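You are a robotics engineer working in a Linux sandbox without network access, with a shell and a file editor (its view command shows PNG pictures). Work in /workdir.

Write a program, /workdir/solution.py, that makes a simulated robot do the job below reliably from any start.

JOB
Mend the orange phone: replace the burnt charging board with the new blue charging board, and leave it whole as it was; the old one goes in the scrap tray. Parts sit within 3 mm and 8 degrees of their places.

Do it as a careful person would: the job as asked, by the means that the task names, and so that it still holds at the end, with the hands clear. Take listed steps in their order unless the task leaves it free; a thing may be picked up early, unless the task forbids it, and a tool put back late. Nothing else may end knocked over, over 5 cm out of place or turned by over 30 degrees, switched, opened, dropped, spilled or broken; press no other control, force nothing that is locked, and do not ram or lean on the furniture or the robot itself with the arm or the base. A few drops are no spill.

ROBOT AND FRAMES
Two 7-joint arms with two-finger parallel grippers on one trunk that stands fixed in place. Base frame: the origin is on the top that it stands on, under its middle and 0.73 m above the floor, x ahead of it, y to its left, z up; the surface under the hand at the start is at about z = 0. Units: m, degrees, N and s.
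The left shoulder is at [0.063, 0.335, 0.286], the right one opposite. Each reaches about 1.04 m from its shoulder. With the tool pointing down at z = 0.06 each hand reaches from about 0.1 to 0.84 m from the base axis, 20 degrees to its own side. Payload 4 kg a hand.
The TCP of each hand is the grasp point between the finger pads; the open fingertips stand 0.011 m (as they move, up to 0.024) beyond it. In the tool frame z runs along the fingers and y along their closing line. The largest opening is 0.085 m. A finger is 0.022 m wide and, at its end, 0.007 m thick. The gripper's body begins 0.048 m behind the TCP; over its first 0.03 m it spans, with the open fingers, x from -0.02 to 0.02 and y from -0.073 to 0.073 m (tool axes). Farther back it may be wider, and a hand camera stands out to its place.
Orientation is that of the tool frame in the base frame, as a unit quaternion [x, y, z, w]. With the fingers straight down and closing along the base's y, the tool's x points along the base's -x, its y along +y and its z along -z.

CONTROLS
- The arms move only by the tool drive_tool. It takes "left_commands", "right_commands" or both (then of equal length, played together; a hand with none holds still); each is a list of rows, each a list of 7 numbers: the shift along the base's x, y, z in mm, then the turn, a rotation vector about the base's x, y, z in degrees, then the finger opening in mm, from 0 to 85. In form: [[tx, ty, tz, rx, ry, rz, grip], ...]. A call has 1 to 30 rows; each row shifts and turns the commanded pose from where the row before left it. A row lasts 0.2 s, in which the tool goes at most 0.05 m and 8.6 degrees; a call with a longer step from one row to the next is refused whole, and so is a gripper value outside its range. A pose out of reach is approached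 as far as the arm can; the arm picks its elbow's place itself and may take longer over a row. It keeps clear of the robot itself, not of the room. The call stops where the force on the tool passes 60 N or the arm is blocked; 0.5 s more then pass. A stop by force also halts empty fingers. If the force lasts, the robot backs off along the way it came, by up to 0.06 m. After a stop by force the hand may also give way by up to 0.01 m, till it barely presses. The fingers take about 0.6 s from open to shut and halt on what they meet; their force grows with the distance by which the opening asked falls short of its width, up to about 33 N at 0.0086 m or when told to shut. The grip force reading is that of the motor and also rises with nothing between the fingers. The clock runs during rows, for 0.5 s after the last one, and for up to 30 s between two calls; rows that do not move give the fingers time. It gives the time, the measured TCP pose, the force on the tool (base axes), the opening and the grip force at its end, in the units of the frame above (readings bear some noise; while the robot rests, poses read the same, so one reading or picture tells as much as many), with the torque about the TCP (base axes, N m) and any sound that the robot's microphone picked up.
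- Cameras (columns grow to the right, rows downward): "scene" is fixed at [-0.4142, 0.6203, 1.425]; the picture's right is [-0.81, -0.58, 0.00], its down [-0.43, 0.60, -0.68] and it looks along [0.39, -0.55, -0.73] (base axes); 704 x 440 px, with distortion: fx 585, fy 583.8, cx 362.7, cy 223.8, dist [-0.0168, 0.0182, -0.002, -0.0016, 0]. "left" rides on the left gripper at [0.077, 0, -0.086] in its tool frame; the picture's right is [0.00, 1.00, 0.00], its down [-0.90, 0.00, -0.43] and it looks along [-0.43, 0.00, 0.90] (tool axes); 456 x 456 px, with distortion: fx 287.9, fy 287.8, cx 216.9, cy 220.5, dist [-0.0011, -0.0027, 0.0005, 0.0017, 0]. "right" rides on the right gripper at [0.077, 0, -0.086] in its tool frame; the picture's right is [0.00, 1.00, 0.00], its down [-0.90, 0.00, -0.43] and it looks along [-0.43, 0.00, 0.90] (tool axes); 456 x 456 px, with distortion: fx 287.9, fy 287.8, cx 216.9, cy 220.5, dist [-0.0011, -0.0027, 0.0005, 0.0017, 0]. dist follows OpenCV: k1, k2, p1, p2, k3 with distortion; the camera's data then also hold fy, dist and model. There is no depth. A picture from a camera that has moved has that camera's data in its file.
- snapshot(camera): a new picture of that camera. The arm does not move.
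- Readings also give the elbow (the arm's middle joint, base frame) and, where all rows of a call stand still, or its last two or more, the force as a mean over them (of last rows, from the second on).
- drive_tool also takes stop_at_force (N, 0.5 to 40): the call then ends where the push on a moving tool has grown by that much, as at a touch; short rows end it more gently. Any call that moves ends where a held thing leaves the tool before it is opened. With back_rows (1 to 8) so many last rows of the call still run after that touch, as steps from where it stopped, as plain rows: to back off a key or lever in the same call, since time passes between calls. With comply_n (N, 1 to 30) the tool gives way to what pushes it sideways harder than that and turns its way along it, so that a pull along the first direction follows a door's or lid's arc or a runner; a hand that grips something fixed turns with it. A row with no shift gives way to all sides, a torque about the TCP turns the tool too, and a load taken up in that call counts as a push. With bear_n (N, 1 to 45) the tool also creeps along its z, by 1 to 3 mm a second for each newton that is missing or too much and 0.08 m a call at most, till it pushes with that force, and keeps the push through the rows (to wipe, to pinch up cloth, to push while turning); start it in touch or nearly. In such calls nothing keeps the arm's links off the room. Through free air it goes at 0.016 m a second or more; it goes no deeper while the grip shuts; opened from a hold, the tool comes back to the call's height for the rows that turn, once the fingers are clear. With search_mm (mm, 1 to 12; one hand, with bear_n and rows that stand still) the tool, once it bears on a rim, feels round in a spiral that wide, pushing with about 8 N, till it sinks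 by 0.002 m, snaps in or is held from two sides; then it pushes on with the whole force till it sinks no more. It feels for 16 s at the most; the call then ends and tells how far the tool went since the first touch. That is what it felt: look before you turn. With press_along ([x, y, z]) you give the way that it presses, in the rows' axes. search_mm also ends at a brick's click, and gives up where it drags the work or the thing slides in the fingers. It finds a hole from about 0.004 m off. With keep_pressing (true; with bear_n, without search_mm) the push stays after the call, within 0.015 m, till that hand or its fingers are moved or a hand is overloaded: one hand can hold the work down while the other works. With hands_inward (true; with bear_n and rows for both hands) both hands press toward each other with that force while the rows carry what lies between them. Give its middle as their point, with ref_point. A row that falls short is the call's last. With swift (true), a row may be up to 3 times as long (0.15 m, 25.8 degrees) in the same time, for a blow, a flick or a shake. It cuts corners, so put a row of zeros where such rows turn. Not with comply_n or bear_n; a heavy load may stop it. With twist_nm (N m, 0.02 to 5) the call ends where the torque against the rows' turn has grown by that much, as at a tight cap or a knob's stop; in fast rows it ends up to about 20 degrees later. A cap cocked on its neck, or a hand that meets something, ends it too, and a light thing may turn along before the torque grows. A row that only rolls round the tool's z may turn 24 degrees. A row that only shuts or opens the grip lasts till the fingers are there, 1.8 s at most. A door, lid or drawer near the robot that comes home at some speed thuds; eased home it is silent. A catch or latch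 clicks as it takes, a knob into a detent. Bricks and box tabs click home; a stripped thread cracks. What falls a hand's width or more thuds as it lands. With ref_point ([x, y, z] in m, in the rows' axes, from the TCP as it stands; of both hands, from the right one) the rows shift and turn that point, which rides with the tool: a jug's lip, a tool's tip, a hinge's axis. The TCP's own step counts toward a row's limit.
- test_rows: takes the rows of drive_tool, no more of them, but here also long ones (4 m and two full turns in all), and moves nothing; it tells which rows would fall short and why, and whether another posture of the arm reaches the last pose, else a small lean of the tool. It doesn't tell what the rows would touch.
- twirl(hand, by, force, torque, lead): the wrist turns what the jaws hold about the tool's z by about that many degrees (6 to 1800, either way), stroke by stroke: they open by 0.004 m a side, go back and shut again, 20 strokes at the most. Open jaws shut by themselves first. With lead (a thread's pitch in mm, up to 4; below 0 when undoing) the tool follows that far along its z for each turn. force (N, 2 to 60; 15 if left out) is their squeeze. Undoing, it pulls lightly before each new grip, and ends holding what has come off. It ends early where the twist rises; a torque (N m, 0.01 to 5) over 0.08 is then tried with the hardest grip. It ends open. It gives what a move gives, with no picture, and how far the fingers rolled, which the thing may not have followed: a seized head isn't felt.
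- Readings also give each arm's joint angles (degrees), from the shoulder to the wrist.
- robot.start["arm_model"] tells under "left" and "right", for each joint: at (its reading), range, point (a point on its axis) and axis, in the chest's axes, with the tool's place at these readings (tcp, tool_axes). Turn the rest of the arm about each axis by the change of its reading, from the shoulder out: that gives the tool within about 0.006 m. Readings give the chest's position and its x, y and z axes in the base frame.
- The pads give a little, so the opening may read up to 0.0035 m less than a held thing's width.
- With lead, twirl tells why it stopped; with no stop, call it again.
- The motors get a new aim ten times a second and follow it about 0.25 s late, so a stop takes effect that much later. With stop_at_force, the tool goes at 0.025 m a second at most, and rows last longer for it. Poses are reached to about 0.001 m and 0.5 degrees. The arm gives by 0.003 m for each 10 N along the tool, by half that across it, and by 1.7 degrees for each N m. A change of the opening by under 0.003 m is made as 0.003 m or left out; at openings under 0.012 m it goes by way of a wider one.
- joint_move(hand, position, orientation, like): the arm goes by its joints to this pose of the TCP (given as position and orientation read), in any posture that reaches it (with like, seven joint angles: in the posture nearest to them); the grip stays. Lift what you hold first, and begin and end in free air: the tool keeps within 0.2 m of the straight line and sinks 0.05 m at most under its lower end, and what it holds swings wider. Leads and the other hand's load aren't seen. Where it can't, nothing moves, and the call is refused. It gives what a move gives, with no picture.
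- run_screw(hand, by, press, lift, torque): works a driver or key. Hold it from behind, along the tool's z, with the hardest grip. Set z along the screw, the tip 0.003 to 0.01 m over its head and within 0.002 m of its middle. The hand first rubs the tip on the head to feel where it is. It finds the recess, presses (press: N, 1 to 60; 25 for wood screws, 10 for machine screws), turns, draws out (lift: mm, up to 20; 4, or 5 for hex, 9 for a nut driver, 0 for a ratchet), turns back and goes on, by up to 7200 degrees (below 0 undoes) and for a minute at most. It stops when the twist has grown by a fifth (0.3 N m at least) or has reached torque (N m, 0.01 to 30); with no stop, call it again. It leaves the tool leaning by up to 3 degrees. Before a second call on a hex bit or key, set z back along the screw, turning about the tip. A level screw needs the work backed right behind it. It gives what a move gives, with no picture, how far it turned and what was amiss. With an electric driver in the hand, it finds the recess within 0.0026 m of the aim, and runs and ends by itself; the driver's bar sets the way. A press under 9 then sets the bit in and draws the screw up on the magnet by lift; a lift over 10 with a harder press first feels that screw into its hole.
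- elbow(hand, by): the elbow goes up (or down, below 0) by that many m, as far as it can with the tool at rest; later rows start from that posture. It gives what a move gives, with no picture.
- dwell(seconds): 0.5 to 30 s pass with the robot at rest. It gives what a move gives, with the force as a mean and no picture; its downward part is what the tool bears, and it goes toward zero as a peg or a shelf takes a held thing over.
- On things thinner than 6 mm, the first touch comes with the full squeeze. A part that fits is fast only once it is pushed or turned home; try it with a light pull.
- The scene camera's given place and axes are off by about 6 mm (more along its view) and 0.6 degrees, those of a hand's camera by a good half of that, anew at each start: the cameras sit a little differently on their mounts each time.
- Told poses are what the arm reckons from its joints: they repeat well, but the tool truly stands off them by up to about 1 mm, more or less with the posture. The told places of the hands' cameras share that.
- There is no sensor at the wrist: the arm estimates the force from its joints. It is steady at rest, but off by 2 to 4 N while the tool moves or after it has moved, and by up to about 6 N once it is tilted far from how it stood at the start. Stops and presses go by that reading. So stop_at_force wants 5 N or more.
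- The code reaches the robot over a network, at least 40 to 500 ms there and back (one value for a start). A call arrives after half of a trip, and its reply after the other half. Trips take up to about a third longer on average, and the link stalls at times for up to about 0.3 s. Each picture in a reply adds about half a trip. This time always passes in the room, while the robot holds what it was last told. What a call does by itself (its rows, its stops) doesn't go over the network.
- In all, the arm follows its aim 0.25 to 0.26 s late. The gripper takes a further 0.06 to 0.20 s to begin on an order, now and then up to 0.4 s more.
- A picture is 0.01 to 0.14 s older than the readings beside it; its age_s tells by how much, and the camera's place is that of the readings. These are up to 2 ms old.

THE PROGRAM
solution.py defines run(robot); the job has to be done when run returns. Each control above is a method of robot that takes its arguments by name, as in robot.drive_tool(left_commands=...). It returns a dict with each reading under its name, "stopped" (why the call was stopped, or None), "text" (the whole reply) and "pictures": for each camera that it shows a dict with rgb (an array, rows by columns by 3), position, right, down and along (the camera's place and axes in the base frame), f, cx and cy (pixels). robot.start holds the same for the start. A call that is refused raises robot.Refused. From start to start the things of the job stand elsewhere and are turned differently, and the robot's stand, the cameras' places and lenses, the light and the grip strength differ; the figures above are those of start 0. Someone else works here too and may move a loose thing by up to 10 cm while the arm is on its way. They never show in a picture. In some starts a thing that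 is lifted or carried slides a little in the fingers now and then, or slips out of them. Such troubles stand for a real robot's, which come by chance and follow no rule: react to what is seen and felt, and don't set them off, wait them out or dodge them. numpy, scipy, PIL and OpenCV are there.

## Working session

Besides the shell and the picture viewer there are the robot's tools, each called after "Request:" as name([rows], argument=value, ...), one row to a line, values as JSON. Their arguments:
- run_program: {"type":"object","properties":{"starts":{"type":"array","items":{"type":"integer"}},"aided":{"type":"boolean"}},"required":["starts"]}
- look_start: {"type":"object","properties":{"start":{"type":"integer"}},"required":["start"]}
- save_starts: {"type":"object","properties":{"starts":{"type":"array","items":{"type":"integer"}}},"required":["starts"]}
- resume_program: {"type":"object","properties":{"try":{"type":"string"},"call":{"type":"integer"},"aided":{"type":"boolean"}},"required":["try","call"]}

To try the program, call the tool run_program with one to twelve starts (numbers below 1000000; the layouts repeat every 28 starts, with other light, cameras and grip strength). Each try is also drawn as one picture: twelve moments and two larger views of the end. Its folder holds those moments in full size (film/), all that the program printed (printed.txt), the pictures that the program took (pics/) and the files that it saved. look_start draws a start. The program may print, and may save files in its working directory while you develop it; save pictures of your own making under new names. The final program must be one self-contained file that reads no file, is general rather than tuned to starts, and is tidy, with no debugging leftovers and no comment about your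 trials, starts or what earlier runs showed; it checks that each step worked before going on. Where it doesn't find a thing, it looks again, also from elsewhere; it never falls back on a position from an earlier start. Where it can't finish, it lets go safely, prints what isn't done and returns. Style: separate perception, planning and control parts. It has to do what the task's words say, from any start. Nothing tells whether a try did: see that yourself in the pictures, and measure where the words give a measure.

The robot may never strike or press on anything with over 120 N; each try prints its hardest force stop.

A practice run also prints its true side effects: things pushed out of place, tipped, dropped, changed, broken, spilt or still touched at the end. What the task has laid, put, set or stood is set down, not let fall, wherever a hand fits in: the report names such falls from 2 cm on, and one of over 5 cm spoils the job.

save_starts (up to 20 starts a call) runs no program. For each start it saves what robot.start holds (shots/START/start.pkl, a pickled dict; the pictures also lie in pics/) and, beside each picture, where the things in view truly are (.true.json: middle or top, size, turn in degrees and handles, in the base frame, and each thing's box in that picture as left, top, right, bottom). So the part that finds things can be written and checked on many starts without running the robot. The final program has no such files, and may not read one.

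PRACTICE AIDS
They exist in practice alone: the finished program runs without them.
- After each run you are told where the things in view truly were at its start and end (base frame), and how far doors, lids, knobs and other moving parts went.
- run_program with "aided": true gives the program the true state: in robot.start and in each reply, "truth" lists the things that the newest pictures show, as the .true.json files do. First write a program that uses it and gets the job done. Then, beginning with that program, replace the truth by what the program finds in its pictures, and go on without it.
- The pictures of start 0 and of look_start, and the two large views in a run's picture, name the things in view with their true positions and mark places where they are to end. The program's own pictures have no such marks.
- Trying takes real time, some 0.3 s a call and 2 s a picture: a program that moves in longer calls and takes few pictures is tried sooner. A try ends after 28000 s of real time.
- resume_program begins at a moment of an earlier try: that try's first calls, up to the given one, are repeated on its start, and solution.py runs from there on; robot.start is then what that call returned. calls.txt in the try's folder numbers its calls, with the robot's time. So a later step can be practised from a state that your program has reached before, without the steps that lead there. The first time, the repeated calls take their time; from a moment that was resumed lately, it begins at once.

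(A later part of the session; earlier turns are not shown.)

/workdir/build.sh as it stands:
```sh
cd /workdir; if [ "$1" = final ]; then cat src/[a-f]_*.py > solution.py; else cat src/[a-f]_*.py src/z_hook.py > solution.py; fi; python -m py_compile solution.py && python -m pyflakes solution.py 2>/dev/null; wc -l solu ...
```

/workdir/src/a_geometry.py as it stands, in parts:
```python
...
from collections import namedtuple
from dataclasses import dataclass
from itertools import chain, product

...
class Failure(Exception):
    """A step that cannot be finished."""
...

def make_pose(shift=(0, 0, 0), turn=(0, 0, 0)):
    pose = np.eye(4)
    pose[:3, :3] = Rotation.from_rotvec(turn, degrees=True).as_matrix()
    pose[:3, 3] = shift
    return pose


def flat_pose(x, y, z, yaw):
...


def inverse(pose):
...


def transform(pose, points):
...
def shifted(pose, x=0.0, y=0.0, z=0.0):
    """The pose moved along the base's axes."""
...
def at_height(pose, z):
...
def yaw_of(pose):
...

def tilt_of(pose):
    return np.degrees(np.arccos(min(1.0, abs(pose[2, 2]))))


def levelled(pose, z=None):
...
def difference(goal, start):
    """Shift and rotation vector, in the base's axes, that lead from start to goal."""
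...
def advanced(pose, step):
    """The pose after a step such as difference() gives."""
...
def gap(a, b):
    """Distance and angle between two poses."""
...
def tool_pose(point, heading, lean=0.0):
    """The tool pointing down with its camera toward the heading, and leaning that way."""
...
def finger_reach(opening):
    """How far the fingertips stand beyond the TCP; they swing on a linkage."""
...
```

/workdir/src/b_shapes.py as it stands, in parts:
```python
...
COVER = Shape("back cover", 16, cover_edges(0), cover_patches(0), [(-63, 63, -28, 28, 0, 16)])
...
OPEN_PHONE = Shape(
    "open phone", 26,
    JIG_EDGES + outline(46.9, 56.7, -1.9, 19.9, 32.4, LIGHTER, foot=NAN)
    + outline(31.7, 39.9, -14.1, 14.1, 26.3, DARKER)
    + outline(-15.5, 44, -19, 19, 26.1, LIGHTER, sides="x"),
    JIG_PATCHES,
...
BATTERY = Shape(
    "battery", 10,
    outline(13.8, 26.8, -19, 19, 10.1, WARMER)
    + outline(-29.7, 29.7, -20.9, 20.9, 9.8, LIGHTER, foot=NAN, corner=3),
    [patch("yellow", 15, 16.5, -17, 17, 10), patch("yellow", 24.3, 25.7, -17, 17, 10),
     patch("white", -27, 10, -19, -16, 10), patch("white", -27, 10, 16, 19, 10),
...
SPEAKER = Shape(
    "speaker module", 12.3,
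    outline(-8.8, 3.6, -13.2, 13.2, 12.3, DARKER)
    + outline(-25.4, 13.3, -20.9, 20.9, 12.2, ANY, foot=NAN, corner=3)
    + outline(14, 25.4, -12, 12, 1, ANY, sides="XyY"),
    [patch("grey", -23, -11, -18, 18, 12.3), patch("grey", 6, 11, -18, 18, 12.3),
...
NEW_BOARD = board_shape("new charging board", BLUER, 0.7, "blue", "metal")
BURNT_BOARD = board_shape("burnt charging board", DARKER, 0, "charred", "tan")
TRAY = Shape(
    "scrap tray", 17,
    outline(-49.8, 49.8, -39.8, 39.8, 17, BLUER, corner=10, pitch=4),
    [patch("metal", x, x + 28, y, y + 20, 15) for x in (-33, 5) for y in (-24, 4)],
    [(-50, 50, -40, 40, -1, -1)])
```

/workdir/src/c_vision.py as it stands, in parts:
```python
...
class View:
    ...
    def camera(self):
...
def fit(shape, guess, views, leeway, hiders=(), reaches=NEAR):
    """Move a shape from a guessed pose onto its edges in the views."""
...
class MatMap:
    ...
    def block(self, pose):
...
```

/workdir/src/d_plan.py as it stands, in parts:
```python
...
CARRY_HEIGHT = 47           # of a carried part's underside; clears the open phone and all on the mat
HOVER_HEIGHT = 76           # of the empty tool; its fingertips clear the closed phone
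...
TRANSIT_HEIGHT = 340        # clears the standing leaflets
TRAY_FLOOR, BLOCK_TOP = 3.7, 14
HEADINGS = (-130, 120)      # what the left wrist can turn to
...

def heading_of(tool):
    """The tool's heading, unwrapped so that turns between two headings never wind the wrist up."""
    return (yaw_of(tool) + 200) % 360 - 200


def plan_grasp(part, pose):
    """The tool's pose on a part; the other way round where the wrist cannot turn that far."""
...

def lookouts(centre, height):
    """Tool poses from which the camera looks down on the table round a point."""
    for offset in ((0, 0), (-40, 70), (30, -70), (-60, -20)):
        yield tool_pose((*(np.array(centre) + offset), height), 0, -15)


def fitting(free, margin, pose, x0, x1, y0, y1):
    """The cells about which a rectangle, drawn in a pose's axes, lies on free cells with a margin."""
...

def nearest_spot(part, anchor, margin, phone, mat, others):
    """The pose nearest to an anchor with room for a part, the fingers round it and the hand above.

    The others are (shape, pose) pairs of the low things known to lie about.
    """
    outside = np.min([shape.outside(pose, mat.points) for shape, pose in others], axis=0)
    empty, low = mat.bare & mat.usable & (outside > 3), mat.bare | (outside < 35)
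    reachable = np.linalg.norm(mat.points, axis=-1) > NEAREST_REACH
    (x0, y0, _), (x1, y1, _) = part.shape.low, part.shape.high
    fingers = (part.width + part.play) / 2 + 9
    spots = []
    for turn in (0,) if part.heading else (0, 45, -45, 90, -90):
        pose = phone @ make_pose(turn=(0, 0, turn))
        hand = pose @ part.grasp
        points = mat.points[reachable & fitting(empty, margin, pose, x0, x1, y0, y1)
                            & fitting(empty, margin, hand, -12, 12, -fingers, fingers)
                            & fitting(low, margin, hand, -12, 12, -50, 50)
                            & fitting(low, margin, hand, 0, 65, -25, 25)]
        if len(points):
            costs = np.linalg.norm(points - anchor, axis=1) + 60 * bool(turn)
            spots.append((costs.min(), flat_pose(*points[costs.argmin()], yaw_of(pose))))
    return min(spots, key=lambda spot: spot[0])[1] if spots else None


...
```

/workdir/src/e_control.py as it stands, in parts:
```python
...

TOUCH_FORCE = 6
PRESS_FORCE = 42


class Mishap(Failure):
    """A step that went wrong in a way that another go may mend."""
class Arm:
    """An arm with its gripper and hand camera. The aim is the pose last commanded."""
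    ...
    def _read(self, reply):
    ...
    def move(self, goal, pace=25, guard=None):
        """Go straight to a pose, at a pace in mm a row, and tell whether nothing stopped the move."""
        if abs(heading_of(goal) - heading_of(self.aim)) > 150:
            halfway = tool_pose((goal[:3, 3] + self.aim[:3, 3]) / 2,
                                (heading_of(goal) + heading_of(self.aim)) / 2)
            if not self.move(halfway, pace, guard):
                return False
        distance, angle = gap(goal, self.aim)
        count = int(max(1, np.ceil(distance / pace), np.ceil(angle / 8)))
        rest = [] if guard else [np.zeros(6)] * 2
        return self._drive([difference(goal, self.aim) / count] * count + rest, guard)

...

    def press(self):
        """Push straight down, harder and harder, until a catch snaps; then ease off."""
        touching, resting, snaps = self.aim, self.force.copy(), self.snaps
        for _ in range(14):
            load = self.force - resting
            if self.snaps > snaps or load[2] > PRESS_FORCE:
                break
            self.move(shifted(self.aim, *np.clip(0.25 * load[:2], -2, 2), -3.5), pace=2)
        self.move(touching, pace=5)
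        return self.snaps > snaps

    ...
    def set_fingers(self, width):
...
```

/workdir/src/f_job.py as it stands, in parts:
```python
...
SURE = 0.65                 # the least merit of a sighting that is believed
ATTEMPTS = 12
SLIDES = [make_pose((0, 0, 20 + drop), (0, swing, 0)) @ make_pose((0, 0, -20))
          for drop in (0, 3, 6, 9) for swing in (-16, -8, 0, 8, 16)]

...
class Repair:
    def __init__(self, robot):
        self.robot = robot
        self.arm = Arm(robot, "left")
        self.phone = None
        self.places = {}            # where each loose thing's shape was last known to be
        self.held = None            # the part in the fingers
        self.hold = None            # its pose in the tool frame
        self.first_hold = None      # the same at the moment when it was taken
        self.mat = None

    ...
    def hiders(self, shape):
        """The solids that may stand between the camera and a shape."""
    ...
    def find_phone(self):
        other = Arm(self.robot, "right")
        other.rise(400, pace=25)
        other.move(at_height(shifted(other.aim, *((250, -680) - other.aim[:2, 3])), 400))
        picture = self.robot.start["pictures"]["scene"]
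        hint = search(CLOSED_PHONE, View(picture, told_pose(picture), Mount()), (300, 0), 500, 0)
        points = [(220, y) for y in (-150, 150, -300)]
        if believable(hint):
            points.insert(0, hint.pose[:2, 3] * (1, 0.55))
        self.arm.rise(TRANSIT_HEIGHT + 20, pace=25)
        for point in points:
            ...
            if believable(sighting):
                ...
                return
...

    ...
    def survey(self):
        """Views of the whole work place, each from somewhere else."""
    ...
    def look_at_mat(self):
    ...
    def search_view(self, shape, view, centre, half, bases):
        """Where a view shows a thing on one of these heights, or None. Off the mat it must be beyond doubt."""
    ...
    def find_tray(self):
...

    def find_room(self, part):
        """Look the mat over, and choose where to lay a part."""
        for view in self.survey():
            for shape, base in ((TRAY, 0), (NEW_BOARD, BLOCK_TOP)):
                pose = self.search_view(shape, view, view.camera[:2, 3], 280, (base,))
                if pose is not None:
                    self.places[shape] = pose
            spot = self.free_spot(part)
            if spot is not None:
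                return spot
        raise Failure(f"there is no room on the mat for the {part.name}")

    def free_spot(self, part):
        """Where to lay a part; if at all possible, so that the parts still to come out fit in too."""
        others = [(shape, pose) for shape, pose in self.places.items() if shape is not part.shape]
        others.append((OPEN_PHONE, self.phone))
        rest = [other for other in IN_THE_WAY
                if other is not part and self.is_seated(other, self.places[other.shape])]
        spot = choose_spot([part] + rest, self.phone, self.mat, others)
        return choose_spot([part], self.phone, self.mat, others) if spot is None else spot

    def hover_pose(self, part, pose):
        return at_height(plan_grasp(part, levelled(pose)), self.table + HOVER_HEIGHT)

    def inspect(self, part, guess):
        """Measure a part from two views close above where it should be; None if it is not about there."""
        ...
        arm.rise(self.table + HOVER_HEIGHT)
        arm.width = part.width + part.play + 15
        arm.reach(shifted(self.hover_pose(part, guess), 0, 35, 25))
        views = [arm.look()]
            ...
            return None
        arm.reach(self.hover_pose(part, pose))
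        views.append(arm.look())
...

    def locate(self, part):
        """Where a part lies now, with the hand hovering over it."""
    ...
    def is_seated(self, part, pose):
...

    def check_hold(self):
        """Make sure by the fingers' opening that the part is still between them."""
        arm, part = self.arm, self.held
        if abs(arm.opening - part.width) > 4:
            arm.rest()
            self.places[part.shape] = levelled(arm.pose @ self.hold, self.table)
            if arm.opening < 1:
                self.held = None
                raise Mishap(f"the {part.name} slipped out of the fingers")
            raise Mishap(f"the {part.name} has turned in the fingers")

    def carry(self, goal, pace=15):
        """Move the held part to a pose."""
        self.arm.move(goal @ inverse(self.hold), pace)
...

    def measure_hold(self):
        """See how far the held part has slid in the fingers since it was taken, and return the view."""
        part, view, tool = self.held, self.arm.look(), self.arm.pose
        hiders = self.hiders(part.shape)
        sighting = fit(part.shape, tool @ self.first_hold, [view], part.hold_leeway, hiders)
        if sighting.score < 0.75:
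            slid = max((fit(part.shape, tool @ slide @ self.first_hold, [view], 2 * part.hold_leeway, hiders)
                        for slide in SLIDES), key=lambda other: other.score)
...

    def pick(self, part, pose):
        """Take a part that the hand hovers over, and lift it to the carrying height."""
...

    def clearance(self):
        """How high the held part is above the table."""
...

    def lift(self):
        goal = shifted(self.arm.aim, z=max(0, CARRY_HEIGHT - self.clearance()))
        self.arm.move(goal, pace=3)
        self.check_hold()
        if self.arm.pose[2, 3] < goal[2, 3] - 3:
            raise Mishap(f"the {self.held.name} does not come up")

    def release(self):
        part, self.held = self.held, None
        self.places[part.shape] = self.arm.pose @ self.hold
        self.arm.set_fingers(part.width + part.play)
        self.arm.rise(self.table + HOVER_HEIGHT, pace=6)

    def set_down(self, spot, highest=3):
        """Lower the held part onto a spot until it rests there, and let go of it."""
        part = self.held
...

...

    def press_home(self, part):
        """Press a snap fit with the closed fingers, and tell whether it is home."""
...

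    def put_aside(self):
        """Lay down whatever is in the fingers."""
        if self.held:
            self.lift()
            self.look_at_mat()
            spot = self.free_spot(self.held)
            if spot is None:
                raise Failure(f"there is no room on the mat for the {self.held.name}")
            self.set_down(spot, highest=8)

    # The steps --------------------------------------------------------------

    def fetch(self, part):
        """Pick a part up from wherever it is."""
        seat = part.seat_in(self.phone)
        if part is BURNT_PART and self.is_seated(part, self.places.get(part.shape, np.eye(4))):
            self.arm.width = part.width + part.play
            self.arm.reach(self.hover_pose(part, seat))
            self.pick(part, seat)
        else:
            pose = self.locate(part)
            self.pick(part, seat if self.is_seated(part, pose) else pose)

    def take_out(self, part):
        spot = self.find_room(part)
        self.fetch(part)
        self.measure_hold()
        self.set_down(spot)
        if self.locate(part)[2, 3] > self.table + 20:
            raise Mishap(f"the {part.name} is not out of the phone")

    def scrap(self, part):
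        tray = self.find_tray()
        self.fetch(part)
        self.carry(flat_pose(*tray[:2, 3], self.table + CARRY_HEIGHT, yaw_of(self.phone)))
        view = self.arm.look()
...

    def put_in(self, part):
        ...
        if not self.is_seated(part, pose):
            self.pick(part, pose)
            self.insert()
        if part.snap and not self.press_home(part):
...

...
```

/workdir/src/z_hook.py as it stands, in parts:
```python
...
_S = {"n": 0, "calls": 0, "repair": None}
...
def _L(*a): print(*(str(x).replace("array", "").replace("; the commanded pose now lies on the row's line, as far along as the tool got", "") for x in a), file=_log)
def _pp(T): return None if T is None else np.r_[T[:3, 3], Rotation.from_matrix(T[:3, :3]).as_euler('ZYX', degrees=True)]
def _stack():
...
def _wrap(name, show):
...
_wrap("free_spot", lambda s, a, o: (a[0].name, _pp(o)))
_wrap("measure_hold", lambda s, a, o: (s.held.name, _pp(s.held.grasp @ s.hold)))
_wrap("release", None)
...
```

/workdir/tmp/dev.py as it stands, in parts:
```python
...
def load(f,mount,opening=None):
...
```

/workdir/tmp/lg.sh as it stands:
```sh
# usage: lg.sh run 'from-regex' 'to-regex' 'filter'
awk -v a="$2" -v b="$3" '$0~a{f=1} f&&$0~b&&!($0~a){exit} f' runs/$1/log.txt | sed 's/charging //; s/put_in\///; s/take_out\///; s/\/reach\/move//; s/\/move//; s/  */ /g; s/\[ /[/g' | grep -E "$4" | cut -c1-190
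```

```bash
cd /workdir && ls shots | tr '\n' ' '; python - <<'E'
import glob,pickle,json,numpy as np
for d in sorted(glob.glob('runs/02[03]_*')):
    s=int(d.split('start')[1]); T={}
    for f in glob.glob(f'shots/{s%28}/pics/*.true.json')+glob.glob(f'shots/{s%28}/*.true.json'):
        j=json.load(open(f)); j=j if isinstance(j,list) else j.get('things',j)
        for t in j:
            c=t.get('centre',t.get('middle'))
            if c: T[t['name']]=np.array(c)*1000
    first={}
    for f in sorted(glob.glob(d+'/v*.pkl'))[:12]:
        for t in pickle.load(open(f,'rb'))['truth'] or []:
            if 'centre' in t: first.setdefault(t['name'],np.array(t['centre'])*1000)
    print(d[5:],[(n[:5],first[n][:2].round().tolist(),None if n not in T else round(float(np.linalg.norm(first[n]-T[n])))) for n in ('scrap tray','white rest block','new blue charging board') if n in first])
E
```

```text
0 1 10 11 12 13 14 15 16 17 18 19 2 20 21 22 23 24 25 26 27 28 29 3 30 31 32 33 34 35 36 37 38 39 4 5 6 7 8 9 020_start29 [('scrap', [265.0, -65.0], 0), ('white', [186.0, -177.0], None), ('new b', [186.0, -177.0], 0)]
020_start30 [('scrap', [265.0, -65.0], 0), ('white', [182.0, -155.0], None), ('new b', [182.0, -155.0], 0)]
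020_start32 [('scrap', [265.0, -65.0], None), ('white', [209.0, -174.0], None), ('new b', [209.0, -174.0], 0)]
020_start33 [('scrap', [134.0, -166.0], None), ('white', [268.0, -135.0], 0), ('new b', [268.0, -135.0], 0)]
020_start34 [('scrap', [265.0, -65.0], 0), ('white', [196.0, -171.0], 0), ('new b', [196.0, -171.0], 0)]
020_start36 [('scrap', [265.0, -65.0], 0), ('white', [240.0, -167.0], 0), ('new b', [240.0, -167.0], 0)]
020_start37 [('scrap', [265.0, -65.0], 0), ('white', [238.0, -174.0], 0), ('new b', [238.0, -174.0], 0)]
020_start38 [('scrap', [265.0, -65.0], 0), ('white', [263.0, -179.0], 0), ('new b', [263.0, -179.0], 0)]
020_start39 [('scrap', [265.0, -65.0], 0), ('white', [190.0, -172.0], 0), ('new b', [190.0, -172.0], 0)]
020_start41 [('scrap', [265.0, -65.0], 0), ('white', [202.0, -174.0], None), ('new b', [202.0, -174.0], 0)]
020_start42 [('scrap', [265.0, -65.0], 0), ('white', [279.0, -171.0], 0), ('new b', [279.0, -171.0], 0)]
020_start43 [('scrap', [113.0, -168.0], None), ('white', [242.0, -174.0], 0), ('new b', [242.0, -174.0], 0)]
023_start43 [('scrap', [113.0, -168.0], None), ('white', [242.0, -174.0], 0), ('new b', [242.0, -174.0], 0)]
023_start44 [('scrap', [265.0, -65.0], 0), ('white', [276.0, -170.0], None), ('new b', [276.0, -170.0], 0)]
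023_start45 [('scrap', [265.0, -65.0], 0), ('white', [194.0, -165.0], None), ('new b', [194.0, -165.0], 0)]
023_start46 [('scrap', [265.0, -65.0], 0), ('white', [242.0, -170.0], 0), ('new b', [242.0, -170.0], 0)]
023_start47 [('scrap', [265.0, -65.0], None), ('white', [190.0, -160.0], None), ('new b', [190.0, -160.0], 0)]
023_start48 [('scrap', [322.0, -159.0], 0), ('white', [228.0, -140.0], 0), ('new b', [228.0, -140.0], 0)]
023_start49 [('scrap', [140.0, -160.0], None), ('white', [240.0, -142.0], 0), ('new b', [240.0, -142.0], 0)]
023_start50 [('scrap', [265.0, -65.0], 0), ('white', [228.0, -171.0], None), ('new b', [228.0, -171.0], 0)]
023_start51 [('scrap', [265.0, -65.0], 0), ('white', [184.0, -148.0], 0), ('new b', [184.0, -148.0], 0)]
023_start52 [('scrap', [127.0, -156.0], None), ('white', [252.0, -172.0], 0), ('new b', [252.0, -172.0], 0)]
023_start53 [('scrap', [126.0, -172.0], None), ('white', [246.0, -132.0], None), ('new b', [246.0, -132.0], 0)]
023_start54 [('scrap', [265.0, -65.0], 0), ('white', [248.0, -178.0], 0), ('new b', [248.0, -178.0], 0)]
```

```bash
cd /workdir && cp -r src tmp/src_023 && python - <<'E'
import re
def sub(path, old, new):
    s=open(path).read(); assert s.count(old)==1,(path,old,s.count(old)); open(path,'w').write(s.replace(old,new))
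def between(path, a, b, new):
    s=open(path).read(); i=s.index(a); j=s.index(b,i) if b else len(s); open(path,'w').write(s[:i]+new+s[j:])

sub('src/a_geometry.py','from dataclasses import dataclass\n','from dataclasses import dataclass, replace\n')
sub('src/a_geometry.py','''def make_pose(shift''','''UP = np.array((0.0, 0.0, 1.0))


def make_pose(shift''')
sub('src/a_geometry.py','''def tilt_of(pose):''','''def heading_of(tool):
    """The tool's yaw, unwrapped so that a turn between two headings never winds the wrist up."""
    return (yaw_of(tool) + 200) % 360 - 200


def tilt_of(pose):''')

between('src/d_plan.py','TRAY_FLOOR, BLOCK_TOP','def lookouts','''PARKING = (250, -680, 400)  # where the right hand waits, out of the left arm's way
TRAY_FLOOR, BLOCK_TOP = 3.7, 14
HEADINGS = (-130, 120)      # what the left wrist can turn to
NEAREST_REACH = 130         # from the robot's axis


@dataclass(frozen=True)
class Grip:
    """A way to take a part, in the part's own frame."""

    tips: tuple             # the point between the fingertips
    width: float            # between the pads
    play: float             # extra opening while the fingers go round the part
    heading: float = 0
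    lean: float = 0

    @property
    def pose(self):
        return tool_pose(self.tips, self.heading, self.lean) @ make_pose((0, 0, -finger_reach(self.width)))

    @property
    def leeway(self):
        """Between the pads a part tends only to sink and to swing about their closing line."""
        crosswise = self.heading % 180
        return np.array((0.5, 0.25, 2, 3, 0.4, 0.4) if crosswise else (0.3, 0.5, 2, 0.4, 4, 0.4))

    def suits_wrist(self, pose):
        return HEADINGS[0] <= heading_of(pose @ self.pose) <= HEADINGS[1]

    def on(self, pose):
        """This grip on a part at a pose; the other way round where the wrist cannot turn that far."""
        return self if self.suits_wrist(pose) else replace(self, heading=self.heading + 180)


@dataclass(frozen=True, eq=False)
class Part:
    shape: Shape
    seat: tuple             # its origin in the phone's frame
    engaged: float          # this near above its seat it can only be inside its guides
    grip: Grip              # the grip that there is room for in the phone
    other_grips: tuple      # for wherever it may fall
    snap: tuple = None      # where it is pressed home, if it is a snap fit

    @property
    def name(self):
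        return self.shape.name

    def seat_in(self, phone):
        return phone @ make_pose(self.seat)


def board_part(shape, height):
    """A board is taken low down by its socket. The lean keeps the wrist off the other arm's base."""
    return Part(shape, (-48.2, 0, 26), 3.5, Grip((-2.4, 6.5, height), 13.9, 7, heading=90, lean=4.5),
                (Grip((-2.4, 9, 3), 13.9, 3.5, heading=90),))


COVER_PART = Part(COVER, (0, 0, 26), 2.3, Grip((0, 0, 2.5), 56, 11),
                  (Grip((35, 0, 4), 56, 7), Grip((-35, 0, 4), 56, 7)), snap=(0, 0, 16))
# With so little play, the fingertips come to rest on the phone's rim and not outside it.
BATTERY_PART = Part(BATTERY, (15, 0, 27.4), 2.1, Grip((0, 0, 2.6), 42, 4),
                    (Grip((0, 0, 2.6), 60, 8, heading=90), Grip((18, 0, 3), 42, 8), Grip((-18, 0, 3), 42, 8)))
SPEAKER_PART = Part(SPEAKER, (-31, 0, 26), 3, Grip((2, 0, 3.8), 42, 4),
                    (Grip((-6, 0, 4), 38.9, 8, heading=90), Grip((2, 0, 4), 42, 8)), snap=(3, 0, 12.3))
BURNT_PART, NEW_PART = board_part(BURNT_BOARD, 3.1), board_part(NEW_BOARD, 3.6)
IN_THE_WAY = (COVER_PART, BATTERY_PART, SPEAKER_PART)


''')
between('src/d_plan.py','def nearest_spot',None,'''def nearest_spot(part, grip, anchor, margin, phone, mat, others):
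    """The pose nearest to an anchor with room for a part, the fingers round it and the hand above.

    The others are (shape, pose) pairs of the low things known to lie about.
    """
    outside = np.min([shape.outside(pose, mat.points) for shape, pose in others], axis=0)
    empty, low = mat.bare & mat.usable & (outside > 3), mat.bare | (outside < 35)
    reachable = np.linalg.norm(mat.points, axis=-1) > NEAREST_REACH
    (x0, y0, _), (x1, y1, _) = part.shape.low, part.shape.high
    fingers = grip.width / 2 + 14
    spots = []
    for turn in (0, 45, -45, 90, -90):
        pose = phone @ make_pose(turn=(0, 0, turn))
        hand = pose @ grip.pose
        points = mat.points[reachable & fitting(empty, margin, pose, x0, x1, y0, y1)
                            & fitting(empty, margin, hand, -12, 12, -fingers, fingers)
                            & fitting(low, margin, hand, -12, 12, -50, 50)
                            & fitting(low, margin, hand, 0, 65, -25, 25)]
        if len(points) and grip.suits_wrist(pose) and part.grip.suits_wrist(pose):
            costs = np.linalg.norm(points - anchor, axis=1) + 60 * bool(turn)
            spots.append((costs.min(), flat_pose(*points[costs.argmin()], yaw_of(pose))))
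    return min(spots, key=lambda spot: spot[0])[1] if spots else None


def choose_spot(loads, phone, mat, others):
    """A pose on the bare mat for the first of some (part, grip) pairs that leaves room for the rest."""
    anchors = transform(phone, [(0, 0, 0), (-300, 300, 0), (300, 300, 0), (-300, 0, 0), (300, 0, 0)])
    for margin, anchor in product((12, 9, 6, 3), anchors):
        laid = []
        for part, grip in loads:
            spot = nearest_spot(part, grip, anchor, margin, phone, mat, others + laid)
            if spot is None:
                break
            laid.append((part.shape, spot))
        else:
            return laid[0][1]
    return None


''')

sub('src/e_control.py','TOUCH_FORCE = 6\nPRESS_FORCE = 42\n','TOUCH_FORCE, BUMP_FORCE, PRESS_FORCE = 6, 8, 42\n')
between('src/e_control.py','        rest = [] if guard','    def press(self)','''        return self._drive([difference(goal, self.aim) / count] * count + [np.zeros(6)] * 2, guard)

    def reach(self, goal, pace=25):
        """Go to a pose through free air, and make sure of getting there."""
        for _ in range(2):
            self.move(goal, pace)
            distance, angle = gap(goal, self.pose)
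            if distance < 4 and angle < 2:
                return
        raise Mishap("the hand did not get where it was sent")

    def rise(self, z, pace=10):
        if self.pose[2, 3] < z - 2:
            self.reach(at_height(self.aim, z), pace)

    def descend(self, goal, heights, up=UP):
        """Come down toward a pose in stages, and tell whether the way was clear.

        Each stage works off what friction in the joints has left over from the one before.
        """
        bias = np.zeros(6)
        for height in heights:
            stage = shifted(goal, *height * up)
            if not self.move(advanced(stage, bias), pace=4, guard=BUMP_FORCE):
                return False
            bias += np.clip(0.8 * difference(stage, self.pose), -2, 2)
        return True

    def lower(self, depth, up=UP):
        """Go down by a depth at most, and tell whether the hand touched something on the way."""
        before = self.force[2]
        finished = self.move(shifted(self.aim, *-depth * up), pace=1.5, guard=TOUCH_FORCE)
        return not finished or self.force[2] - before > TOUCH_FORCE

''')

f='src/f_job.py'
sub(f,'ATTEMPTS = 12\n','ATTEMPTS = 12\nLEAST_BITE = 3.3            # how far the fingertips must reach down a part\'s sides\n')
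sub(f,'''        self.hold = None            # its pose in the tool frame
''','''        self.grip = None            # how it was taken
        self.hold = None            # its pose in the tool frame
''')
sub(f,'''        other.rise(400, pace=25)
        other.move(at_height(shifted(other.aim, *((250, -680) - other.aim[:2, 3])), 400))
''','''        other.rise(PARKING[2], pace=25)
        other.move(shifted(other.aim, *PARKING - other.aim[:3, 3]))
''')
between(f,'    def find_room','    def inspect','''    def find_room(self, part):
        """Look the mat over until there is somewhere to lay a part."""
        for view in self.survey():
            for shape, base in ((TRAY, 0), (NEW_BOARD, BLOCK_TOP)):
                pose = self.search_view(shape, view, view.camera[:2, 3], 280, (base,))
                if pose is not None:
                    self.places[shape] = pose
            if self.free_spot(part, part.grip) is not None:
                return
        raise Failure(f"there is no room on the mat for the {part.name}")

    def free_spot(self, part, grip):
        """Where to lay a part, or None; if at all possible, so that those still to come out fit in too."""
        others = [(shape, pose) for shape, pose in self.places.items() if shape is not part.shape]
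        others.append((OPEN_PHONE, self.phone))
        rest = [(other, other.grip) for other in IN_THE_WAY
                if other is not part and self.is_seated(other, self.places[other.shape])]
        spot = choose_spot([(part, grip)] + rest, self.phone, self.mat, others)
        return choose_spot([(part, grip)], self.phone, self.mat, others) if spot is None else spot

    def hover_pose(self, grip, pose):
        return at_height(levelled(pose) @ grip.on(pose).pose, self.table + HOVER_HEIGHT)

''')
sub(f,'''        arm.width = part.width + part.play + 15
        arm.reach(shifted(self.hover_pose(part, guess), 0, 35, 25))''','''        arm.width = part.grip.width + 25
        arm.reach(shifted(self.hover_pose(part.grip, guess), 0, 35, 25))''')
sub(f,'arm.reach(self.hover_pose(part, pose))','arm.reach(self.hover_pose(part.grip, pose))')
between(f,'    def check_hold','    def carry','''    def check_hold(self):
        """Make sure by the fingers' opening that the part is still between them."""
        arm, part = self.arm, self.held
        if abs(arm.opening - self.grip.width) > 4:
            arm.rest()
            self.places[part.shape] = levelled(arm.pose @ self.hold, self.table)
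            if arm.opening < 1:
                self.held = None
                raise Mishap(f"the {part.name} slipped out of the fingers")
            self.grip = replace(self.grip, width=arm.opening)
            raise Mishap(f"the {part.name} has turned in the fingers")

''')
sub(f,'''        hiders = self.hiders(part.shape)
        sighting = fit(part.shape, tool @ self.first_hold, [view], part.hold_leeway, hiders)
        if sighting.score < 0.75:
            slid = max((fit(part.shape, tool @ slide @ self.first_hold, [view], 2 * part.hold_leeway, hiders)''','''        leeway, hiders = self.grip.leeway, self.hiders(part.shape)
        sighting = fit(part.shape, tool @ self.first_hold, [view], leeway, hiders)
        if sighting.score < 0.75:
            slid = max((fit(part.shape, tool @ slide @ self.first_hold, [view], 2 * leeway, hiders)''')
between(f,'    def pick(','    def clearance','''    def pick(self, part, grip, pose):
        """Take a part and lift it to the carrying height; tell whether the fingers got round it."""
        arm, grasp, up = self.arm, pose @ grip.pose, pose[:3, 2]
        bite = part.shape.high[2] - grip.tips[2]
        arm.width = grip.width + grip.play
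        arm.reach(self.hover_pose(grip, pose))
        if arm.descend(grasp, (bite + 9, bite + 4), up):
            arm.lower(bite + 4, up)
        if bite - difference(arm.pose, grasp)[:3] @ up < LEAST_BITE:
            return False
        arm.set_fingers(0)
        if abs(arm.opening - grip.width) > 2.5:
            arm.set_fingers(grip.width + grip.play + 3)
            return False
        self.held, self.grip, self.hold = part, grip, inverse(grip.pose)
        self.hold[(0, 2), 3] = (inverse(arm.pose) @ pose)[(0, 2), 3]
        self.first_hold = self.hold
        self.lift()
        return True

''')
between(f,'    def lift(','    def set_down','''    def lift(self):
        arm, part = self.arm, self.held
        arm.move(at_height(arm.aim, arm.pose[2, 3] + max(0, CARRY_HEIGHT - self.clearance())), pace=3)
        self.check_hold()
        if self.clearance() < CARRY_HEIGHT - 5:
            self.release()
            raise Mishap(f"the {part.name} does not come up")

    def release(self):
        part, self.held = self.held, None
        self.places[part.shape] = self.arm.pose @ self.hold
        self.arm.set_fingers(self.grip.width + max(self.grip.play, 7))
        self.arm.rise(self.table + HOVER_HEIGHT, pace=6)

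''')
between(f,'    def set_down','    def press_home','''    def set_down(self, spot, highest):
        """Lower the held part onto a spot until it rests there, and let go of it."""
        part = self.held
        self.carry(at_height(spot, self.table + CARRY_HEIGHT))
        self.arm.lower(CARRY_HEIGHT + 8)
        self.check_hold()
        if self.clearance() > highest:
            self.measure_hold()
        if self.clearance() > highest:
            self.mat.block(spot)
            self.lift()
            raise Mishap(f"something lies where the {part.name} was to go")
        self.release()

    def lay_on_mat(self, highest):
        spot = self.free_spot(self.held, self.grip)
        if spot is None:
            raise Failure(f"there is no room on the mat for the {self.held.name}")
        self.set_down(spot, highest)

    def insert(self):
        """Bring the held part into its guides in the phone, and let go of it."""
        arm, part = self.arm, self.held
        if self.grip != part.grip:
            raise Mishap(f"the {part.name} needs a fresh grip")
        self.carry(at_height(part.seat_in(self.phone), self.table + CARRY_HEIGHT))
        for along, across in ((0, 0), (0, 0), (1.5, 0), (-1.5, 0), (0, 1.2), (0, -1.2)):
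            view = self.measure_hold()
            if gap(self.hold, inverse(part.grip.pose))[1] > 8:
                raise Mishap(f"the {part.name} sits askew in the fingers")
            sighting = fit(OPEN_PHONE, self.phone, [view], (0.7, 0.7, 0.3, 0.05, 0.05, 0.2),
                           self.hiders(OPEN_PHONE), reaches=(3, 2))
            seat = part.seat_in(sighting.pose if sighting.score > SURE else self.phone)
            goal = seat @ inverse(self.hold) @ make_pose((along, across, 0))
            if arm.descend(goal, (15, 11.5, 8)):
                arm.lower(16)
            self.check_hold()
            if arm.pose[2, 3] - goal[2, 3] < part.engaged:
                self.release()
                return
            self.lift()
        raise Mishap(f"the {part.name} does not go into its place")

''')
between(f,'    def put_aside','    def scrap','''    def put_aside(self):
        """Lay down whatever is in the fingers."""
        if self.held:
            self.lift()
            self.look_at_mat()
            self.lay_on_mat(highest=20)

    def fetch(self, part, pose):
        """Pick a part up, by another grip where there is no room for the usual one."""
        if self.is_seated(part, pose):
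            if not self.pick(part, part.grip, part.seat_in(self.phone)):
                self.inspect(part, pose)
                raise Mishap(f"the fingers missed the {part.name}")
            return
        for grip in (part.grip, *part.other_grips):
            if self.pick(part, grip.on(pose), pose):
                return
            pose = self.locate(part)
        raise Mishap(f"the fingers cannot get round the {part.name}")

    # The steps --------------------------------------------------------------

    def take_out(self, part):
        self.find_room(part)
        self.fetch(part, self.locate(part))
        self.measure_hold()
        self.lay_on_mat(highest=3)
        if self.locate(part)[2, 3] > self.table + 20:
            raise Mishap(f"the {part.name} is not out of the phone")

''')
sub(f,'''        tray = self.find_tray()
        self.fetch(part)
''','''        tray, pose = self.find_tray(), self.places[part.shape]
        self.fetch(part, pose if self.is_seated(part, pose) else self.locate(part))
''')
sub(f,'''            self.pick(part, pose)
            self.insert()''','''            self.fetch(part, pose)
            self.insert()''')
sub('src/z_hook.py','_pp(s.held.grasp @ s.hold)','_pp(s.grip.pose @ s.hold)')
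open('src/z_hook.py','a').write('''
_wrap("pick", lambda s, a, o: (a[0].name, o, a[1].tips, a[1].heading))
# stress test: let go of things on purpose
DROP_CHANCE = 0.0
import random as _rnd
_drive0 = Arm._drive
def _drive(self, steps, guard=None):
    R = _S["repair"]; tag = _stack()
    if "rng" not in _S: _S["rng"] = _rnd.Random(int(abs(self.robot.start["pictures"]["scene"]["rgb"].astype(int).sum())) + DROP_SEED)
    if R and R.held and self.width == 0 and tag.endswith("carry/move") and 2 < len(steps) <= 28 and R.held.name.split()[0] in DROP_PARTS and _S.setdefault("drops", {}).get(_S["step"], 0) < DROP_MAX and _S["rng"].random() < DROP_CHANCE:
        k = _S["rng"].randrange(0, len(steps) - 2); _S["drops"][_S["step"]] = _S["drops"].get(_S["step"], 0) + 1
        steps = steps[:k + 3]
        reply = self.robot.drive_tool(left_commands=[[*map(float, s), 0.0 if i < k else R.grip.width + 3.5] for i, s in enumerate(steps)] + [[0] * 6 + [R.grip.width + 3.5]] * 2)
        self._read(reply)
        for s in steps: self.aim = advanced(self.aim, s)
        if reply["stopped"]: self.aim = self.pose
        _L("  ## FORCED DROP", R.held.name, _pp(self.pose @ R.hold))
        _drive0(self, [np.zeros(6)] * 5)
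        return False
    return _drive0(self, steps, guard)
Arm._drive = _drive
DROP_SEED, DROP_MAX, DROP_PARTS = 0, 1, ("back", "battery", "speaker", "new", "burnt")
''')
E
sh build.sh
```

```text
1319 solution.py
```

Request:
run_program(starts=[55], aided=true)

```text
start 55: the program ran to its end; ended at 395 s after 216 calls; force stops 0; side effects: none; picture: runs/024_start55/film.png
truly, at the start (base frame, m): new blue charging board middle [0.252, -0.181, 0.018], turned -92.0 degrees; orange back cover middle [0.195, -0.275, 0.034], turned -90.0 degrees; scrap top [0.265, -0.065, 0.004], turned -90.0 degrees; leaflet middle [0.464, -0.73, 0.133], turned -90.0 degrees; leaflet middle [0.451, -0.171, 0.133], turned -96.0 degrees; green round cell middle [0.242, -0.584, 0.037], turned -90.0 degrees; green round cell middle [0.242, -0.54, 0.037], turned -90.0 degrees; green round cell middle [0.242, -0.496, 0.037], turned -90.0 degrees; wooden cell block middle [0.22, -0.54, 0.008], turned -90.0 degrees; green round cell middle [0.198, -0.496, 0.037], turned -90.0 degrees; brass nozzle middle [0.42, 0.13, 0.019], turned -90.0 degrees; scrap tray middle [0.265, -0.065, 0.009], turned -90.0 degrees; knurled ring nut middle [0.33, 0.145, 0.014], turned -90.0 degrees; perforated heat guard middle [0.42, 0.215, 0.016], turned -90.0 degrees; steel barrel middle [0.24, 0.085, 0.037], turned -90.0 degrees; white rest block middle [0.252, -0.181, 0.007], turned -92.0 degrees
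truly, at the end (base frame, m): orange back cover middle [0.195, -0.275, 0.034], turned -90.0 degrees; burnt charging board middle [0.263, -0.066, 0.008], turned -90.0 degrees; scrap top [0.265, -0.065, 0.004], turned -90.0 degrees; white rest block middle [0.252, -0.181, 0.007], turned -92.0 degrees; green round cell middle [0.198, -0.496, 0.037], turned -90.0 degrees; green round cell middle [0.242, -0.496, 0.037], turned -90.0 degrees; scrap tray middle [0.265, -0.065, 0.009], turned -90.0 degrees; leaflet middle [0.451, -0.171, 0.133], turned -96.0 degrees; yellow cell spacer middle [0.065, -0.48, 0.011], turned -90.0 degrees; green round cell middle [0.198, -0.54, 0.037], turned -90.0 degrees; green round cell middle [0.242, -0.54, 0.037], turned -90.0 degrees; wooden cell block middle [0.22, -0.54, 0.008], turned -90.0 degrees; green round cell middle [0.198, -0.584, 0.037], turned -90.0 degrees; green round cell middle [0.242, -0.584, 0.037], turned -90.0 degrees; leaflet middle [0.464, -0.73, 0.133], turned -90.0 degrees; black bottom cap middle [0.065, -0.595, 0.009], turned -90.0 degrees
The phone is mended.
```

```bash
cd /workdir && python tmp/slides.py 'runs/024_*'; sh tmp/lg.sh 024_start55 "STEP take_out battery" "STEP scrap" "pick|lower" | cut -c1-200; sh tmp/lg.sh 024_start55 "STEP put_in speaker" "STEP put_in back" "pick/[ls]|insert/" | cut -c1-200
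```

```text
024_start55  back:-0.1 batt:-0.1 spea:-0.1 burn:-1.3 new: 0.1 spea: 1.8 batt: 0.1 back: 1.1
 49 t100 fetch/pick p[209.9 -275.1 75.8] h0.0 F[-0.9 2.3 -0.4] o46.1 
 50 t102 fetch/pick/descend p[209.9 -275.7 68.2] h0.0 F[-0.2 2.5 1. ] o46.1 
 51 t103 fetch/pick/descend p[209.7 -275.2 63.6] h0.0 F[0. 1.7 0.7] o46.1 
 52 t106 fetch/pick/lower p[209.8 -275. 52.5] h0.0 F[-1.1 1.2 0.8] o46.1 
 53 t107 fetch/pick/set_fingers/rest p[209.8 -275. 52.6] h0.0 F[-1.1 1.3 0.9] o41.9 
 54 t110 fetch/pick/lift p[209.6 -275.1 72.7] h0.0 F[-1.1 1.8 -4. ] o41.9 
 >> pick ('battery', True, (0, 0, 2.6), 0)
 57 t120 lay_on_mat/set_down/lower p[180. -93.1 27.3] h0.0 F[-0.7 1.5 0. ] o41.9 
 58 t122 lay_on_mat/set_down/lower p[180.2 -93.3 25.1] h0.0 F[-0.6 1.5 0.2] o41.9 stopped in row 5 F 
 71 t144 fetch/pick p[166.4 -274.9 76.8] h0.1 F[-1.1 1.5 -0.5] o46.1 
 72 t145 fetch/pick/descend p[166.2 -274.5 70.3] h0.1 F[-2.4 1.4 0.2] o46.1 
 73 t147 fetch/pick/descend p[165.8 -274.4 64.2] h0.1 F[-1.7 2.1 0.4] o46.1 
 74 t150 fetch/pick/lower p[166.2 -275. 52.2] h0.1 F[-0.4 2.9 0.4] o46.1 
 75 t151 fetch/pick/set_fingers/rest p[166.2 -275. 52.5] h0.1 F[-0.6 3.3 0.5] o41.9 ['heard: pop']
 76 t154 fetch/pick/lift p[165.7 -275. 74.3] h0.1 F[-1.6 1.9 -1.4] o41.9 
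 >> pick ('speaker module', True, (2, 0, 3.8), 0)
 79 t164 lay_on_mat/set_down/lower p[109.9 -92. 30. ] h0.2 F[0.1 2.1 -0.6] o41.9 
 80 t166 lay_on_mat/set_down/lower p[110.5 -91.3 26.4] h0.2 F[-0.6 1.3 0.6] o41.9 stopped in row 5 F 
 137 t269 fetch/pick/lower p[111.4 -91.8 25.4] h0.3 F[-1.5 1.3 1.5] o46.1 
 138 t270 fetch/pick/set_fingers/rest p[111.4 -91.9 25.4] h0.3 F[-1.5 1.3 1.4] o41.9 
 139 t274 fetch/pick/lift p[111.4 -92.1 72.2] h0.3 F[-1.4 1.7 0. ] o41.9 
 140 t278 insert/carry p[165.6 -275.1 72.2] h-0.2 F[-0.6 1.8 -0.7] o41.9 
 VIEW 37 call 141 insert/measure_hold
 142 t280 insert/descend p[165.2 -275.1 66. ] h-0.2 F[0.2 0.6 1.1] o41.9 
 143 t281 insert/descend p[165.9 -275.2 62.1] h-0.2 F[0.3 1.3 -1.3] o41.9 
 144 t282 insert/descend p[165.3 -275.8 59. ] h0.3 F[0.1 1.1 -1. ] o41.9 
 145 t284 insert/lower p[165.8 -275.4 53.2] h0.2 F[0.3 -0.1 1.2] o41.9 stopped in row 7 F 
 146 t286 insert/release/set_fingers/rest p[165.3 -275.7 53.1] h0.2 F[-0.1 -0.5 -0.5] o49.6 
 147 t288 insert/release/rise p[165.5 -275.6 75.9] h0.2 F[-0.9 1. -1. ] o49.6 
 169 t319 fetch/pick/lower p[179.9 -92.8 24.7] h0.3 F[-1.6 1.5 0.2] o46.4 
 170 t321 fetch/pick/set_fingers/rest p[179.9 -92.8 25. ] h0.3 F[-1.7 1.5 0.3] o41.9 
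 171 t325 fetch/pick/lift p[180.6 -92.9 71.2] h0.3 F[-1.1 2.1 -2. ] o41.9 
 172 t329 insert/carry p[210.2 -273.5 71.5] h-0.2 F[-1.6 2.7 -2.3] o41.9 
 VIEW 42 call 173 insert/measure_hold
 174 t330 insert/descend p[210.5 -273.8 66. ] h-0.2 F[-1. 2.1 -1.5] o41.9 
 175 t332 insert/descend p[209.3 -275. 63.1] h-0.2 F[-1.1 0.8 -0.5] o41.9 
 176 t333 insert/descend p[210.4 -275. 59.9] h-0.2 F[-0.6 -0.5 -1. ] o41.9 
 177 t335 insert/lower p[209.3 -275.1 52.5] h-0.2 F[-0.3 0.8 1.5] o41.9 stopped in row 8 F 
 178 t336 insert/release/set_fingers/rest p[209.3 -275.2 52.5] h-0.2 F[-0.2 0.7 1.1] o48.6 
 179 t338 insert/release/rise p[210.3 -274.9 76.1] h-0.2 F[-2.3 2.2 -1.6] o49.3 
```

```bash
cd /workdir && grep -h "heard" runs/020_start3[0-4]/log.txt runs/024_start55/log.txt | sed -E 's/ +[0-9]+ t[0-9]+ //; s/ p\[.*heard/ heard/' | sort | uniq -c; sed -i 's/^DROP_CHANCE = .*/DROP_CHANCE = 0.7/' src/z_hook.py && sh build.sh
```

```text
     10 put_in/press_home/press/move heard: snap']
      8 take_out/fetch/pick/lift/move heard: pop']
      1 take_out/fetch/pick/set_fingers heard: pop']
      1 take_out/fetch/pick/set_fingers/rest heard: pop']
1319 solution.py
```

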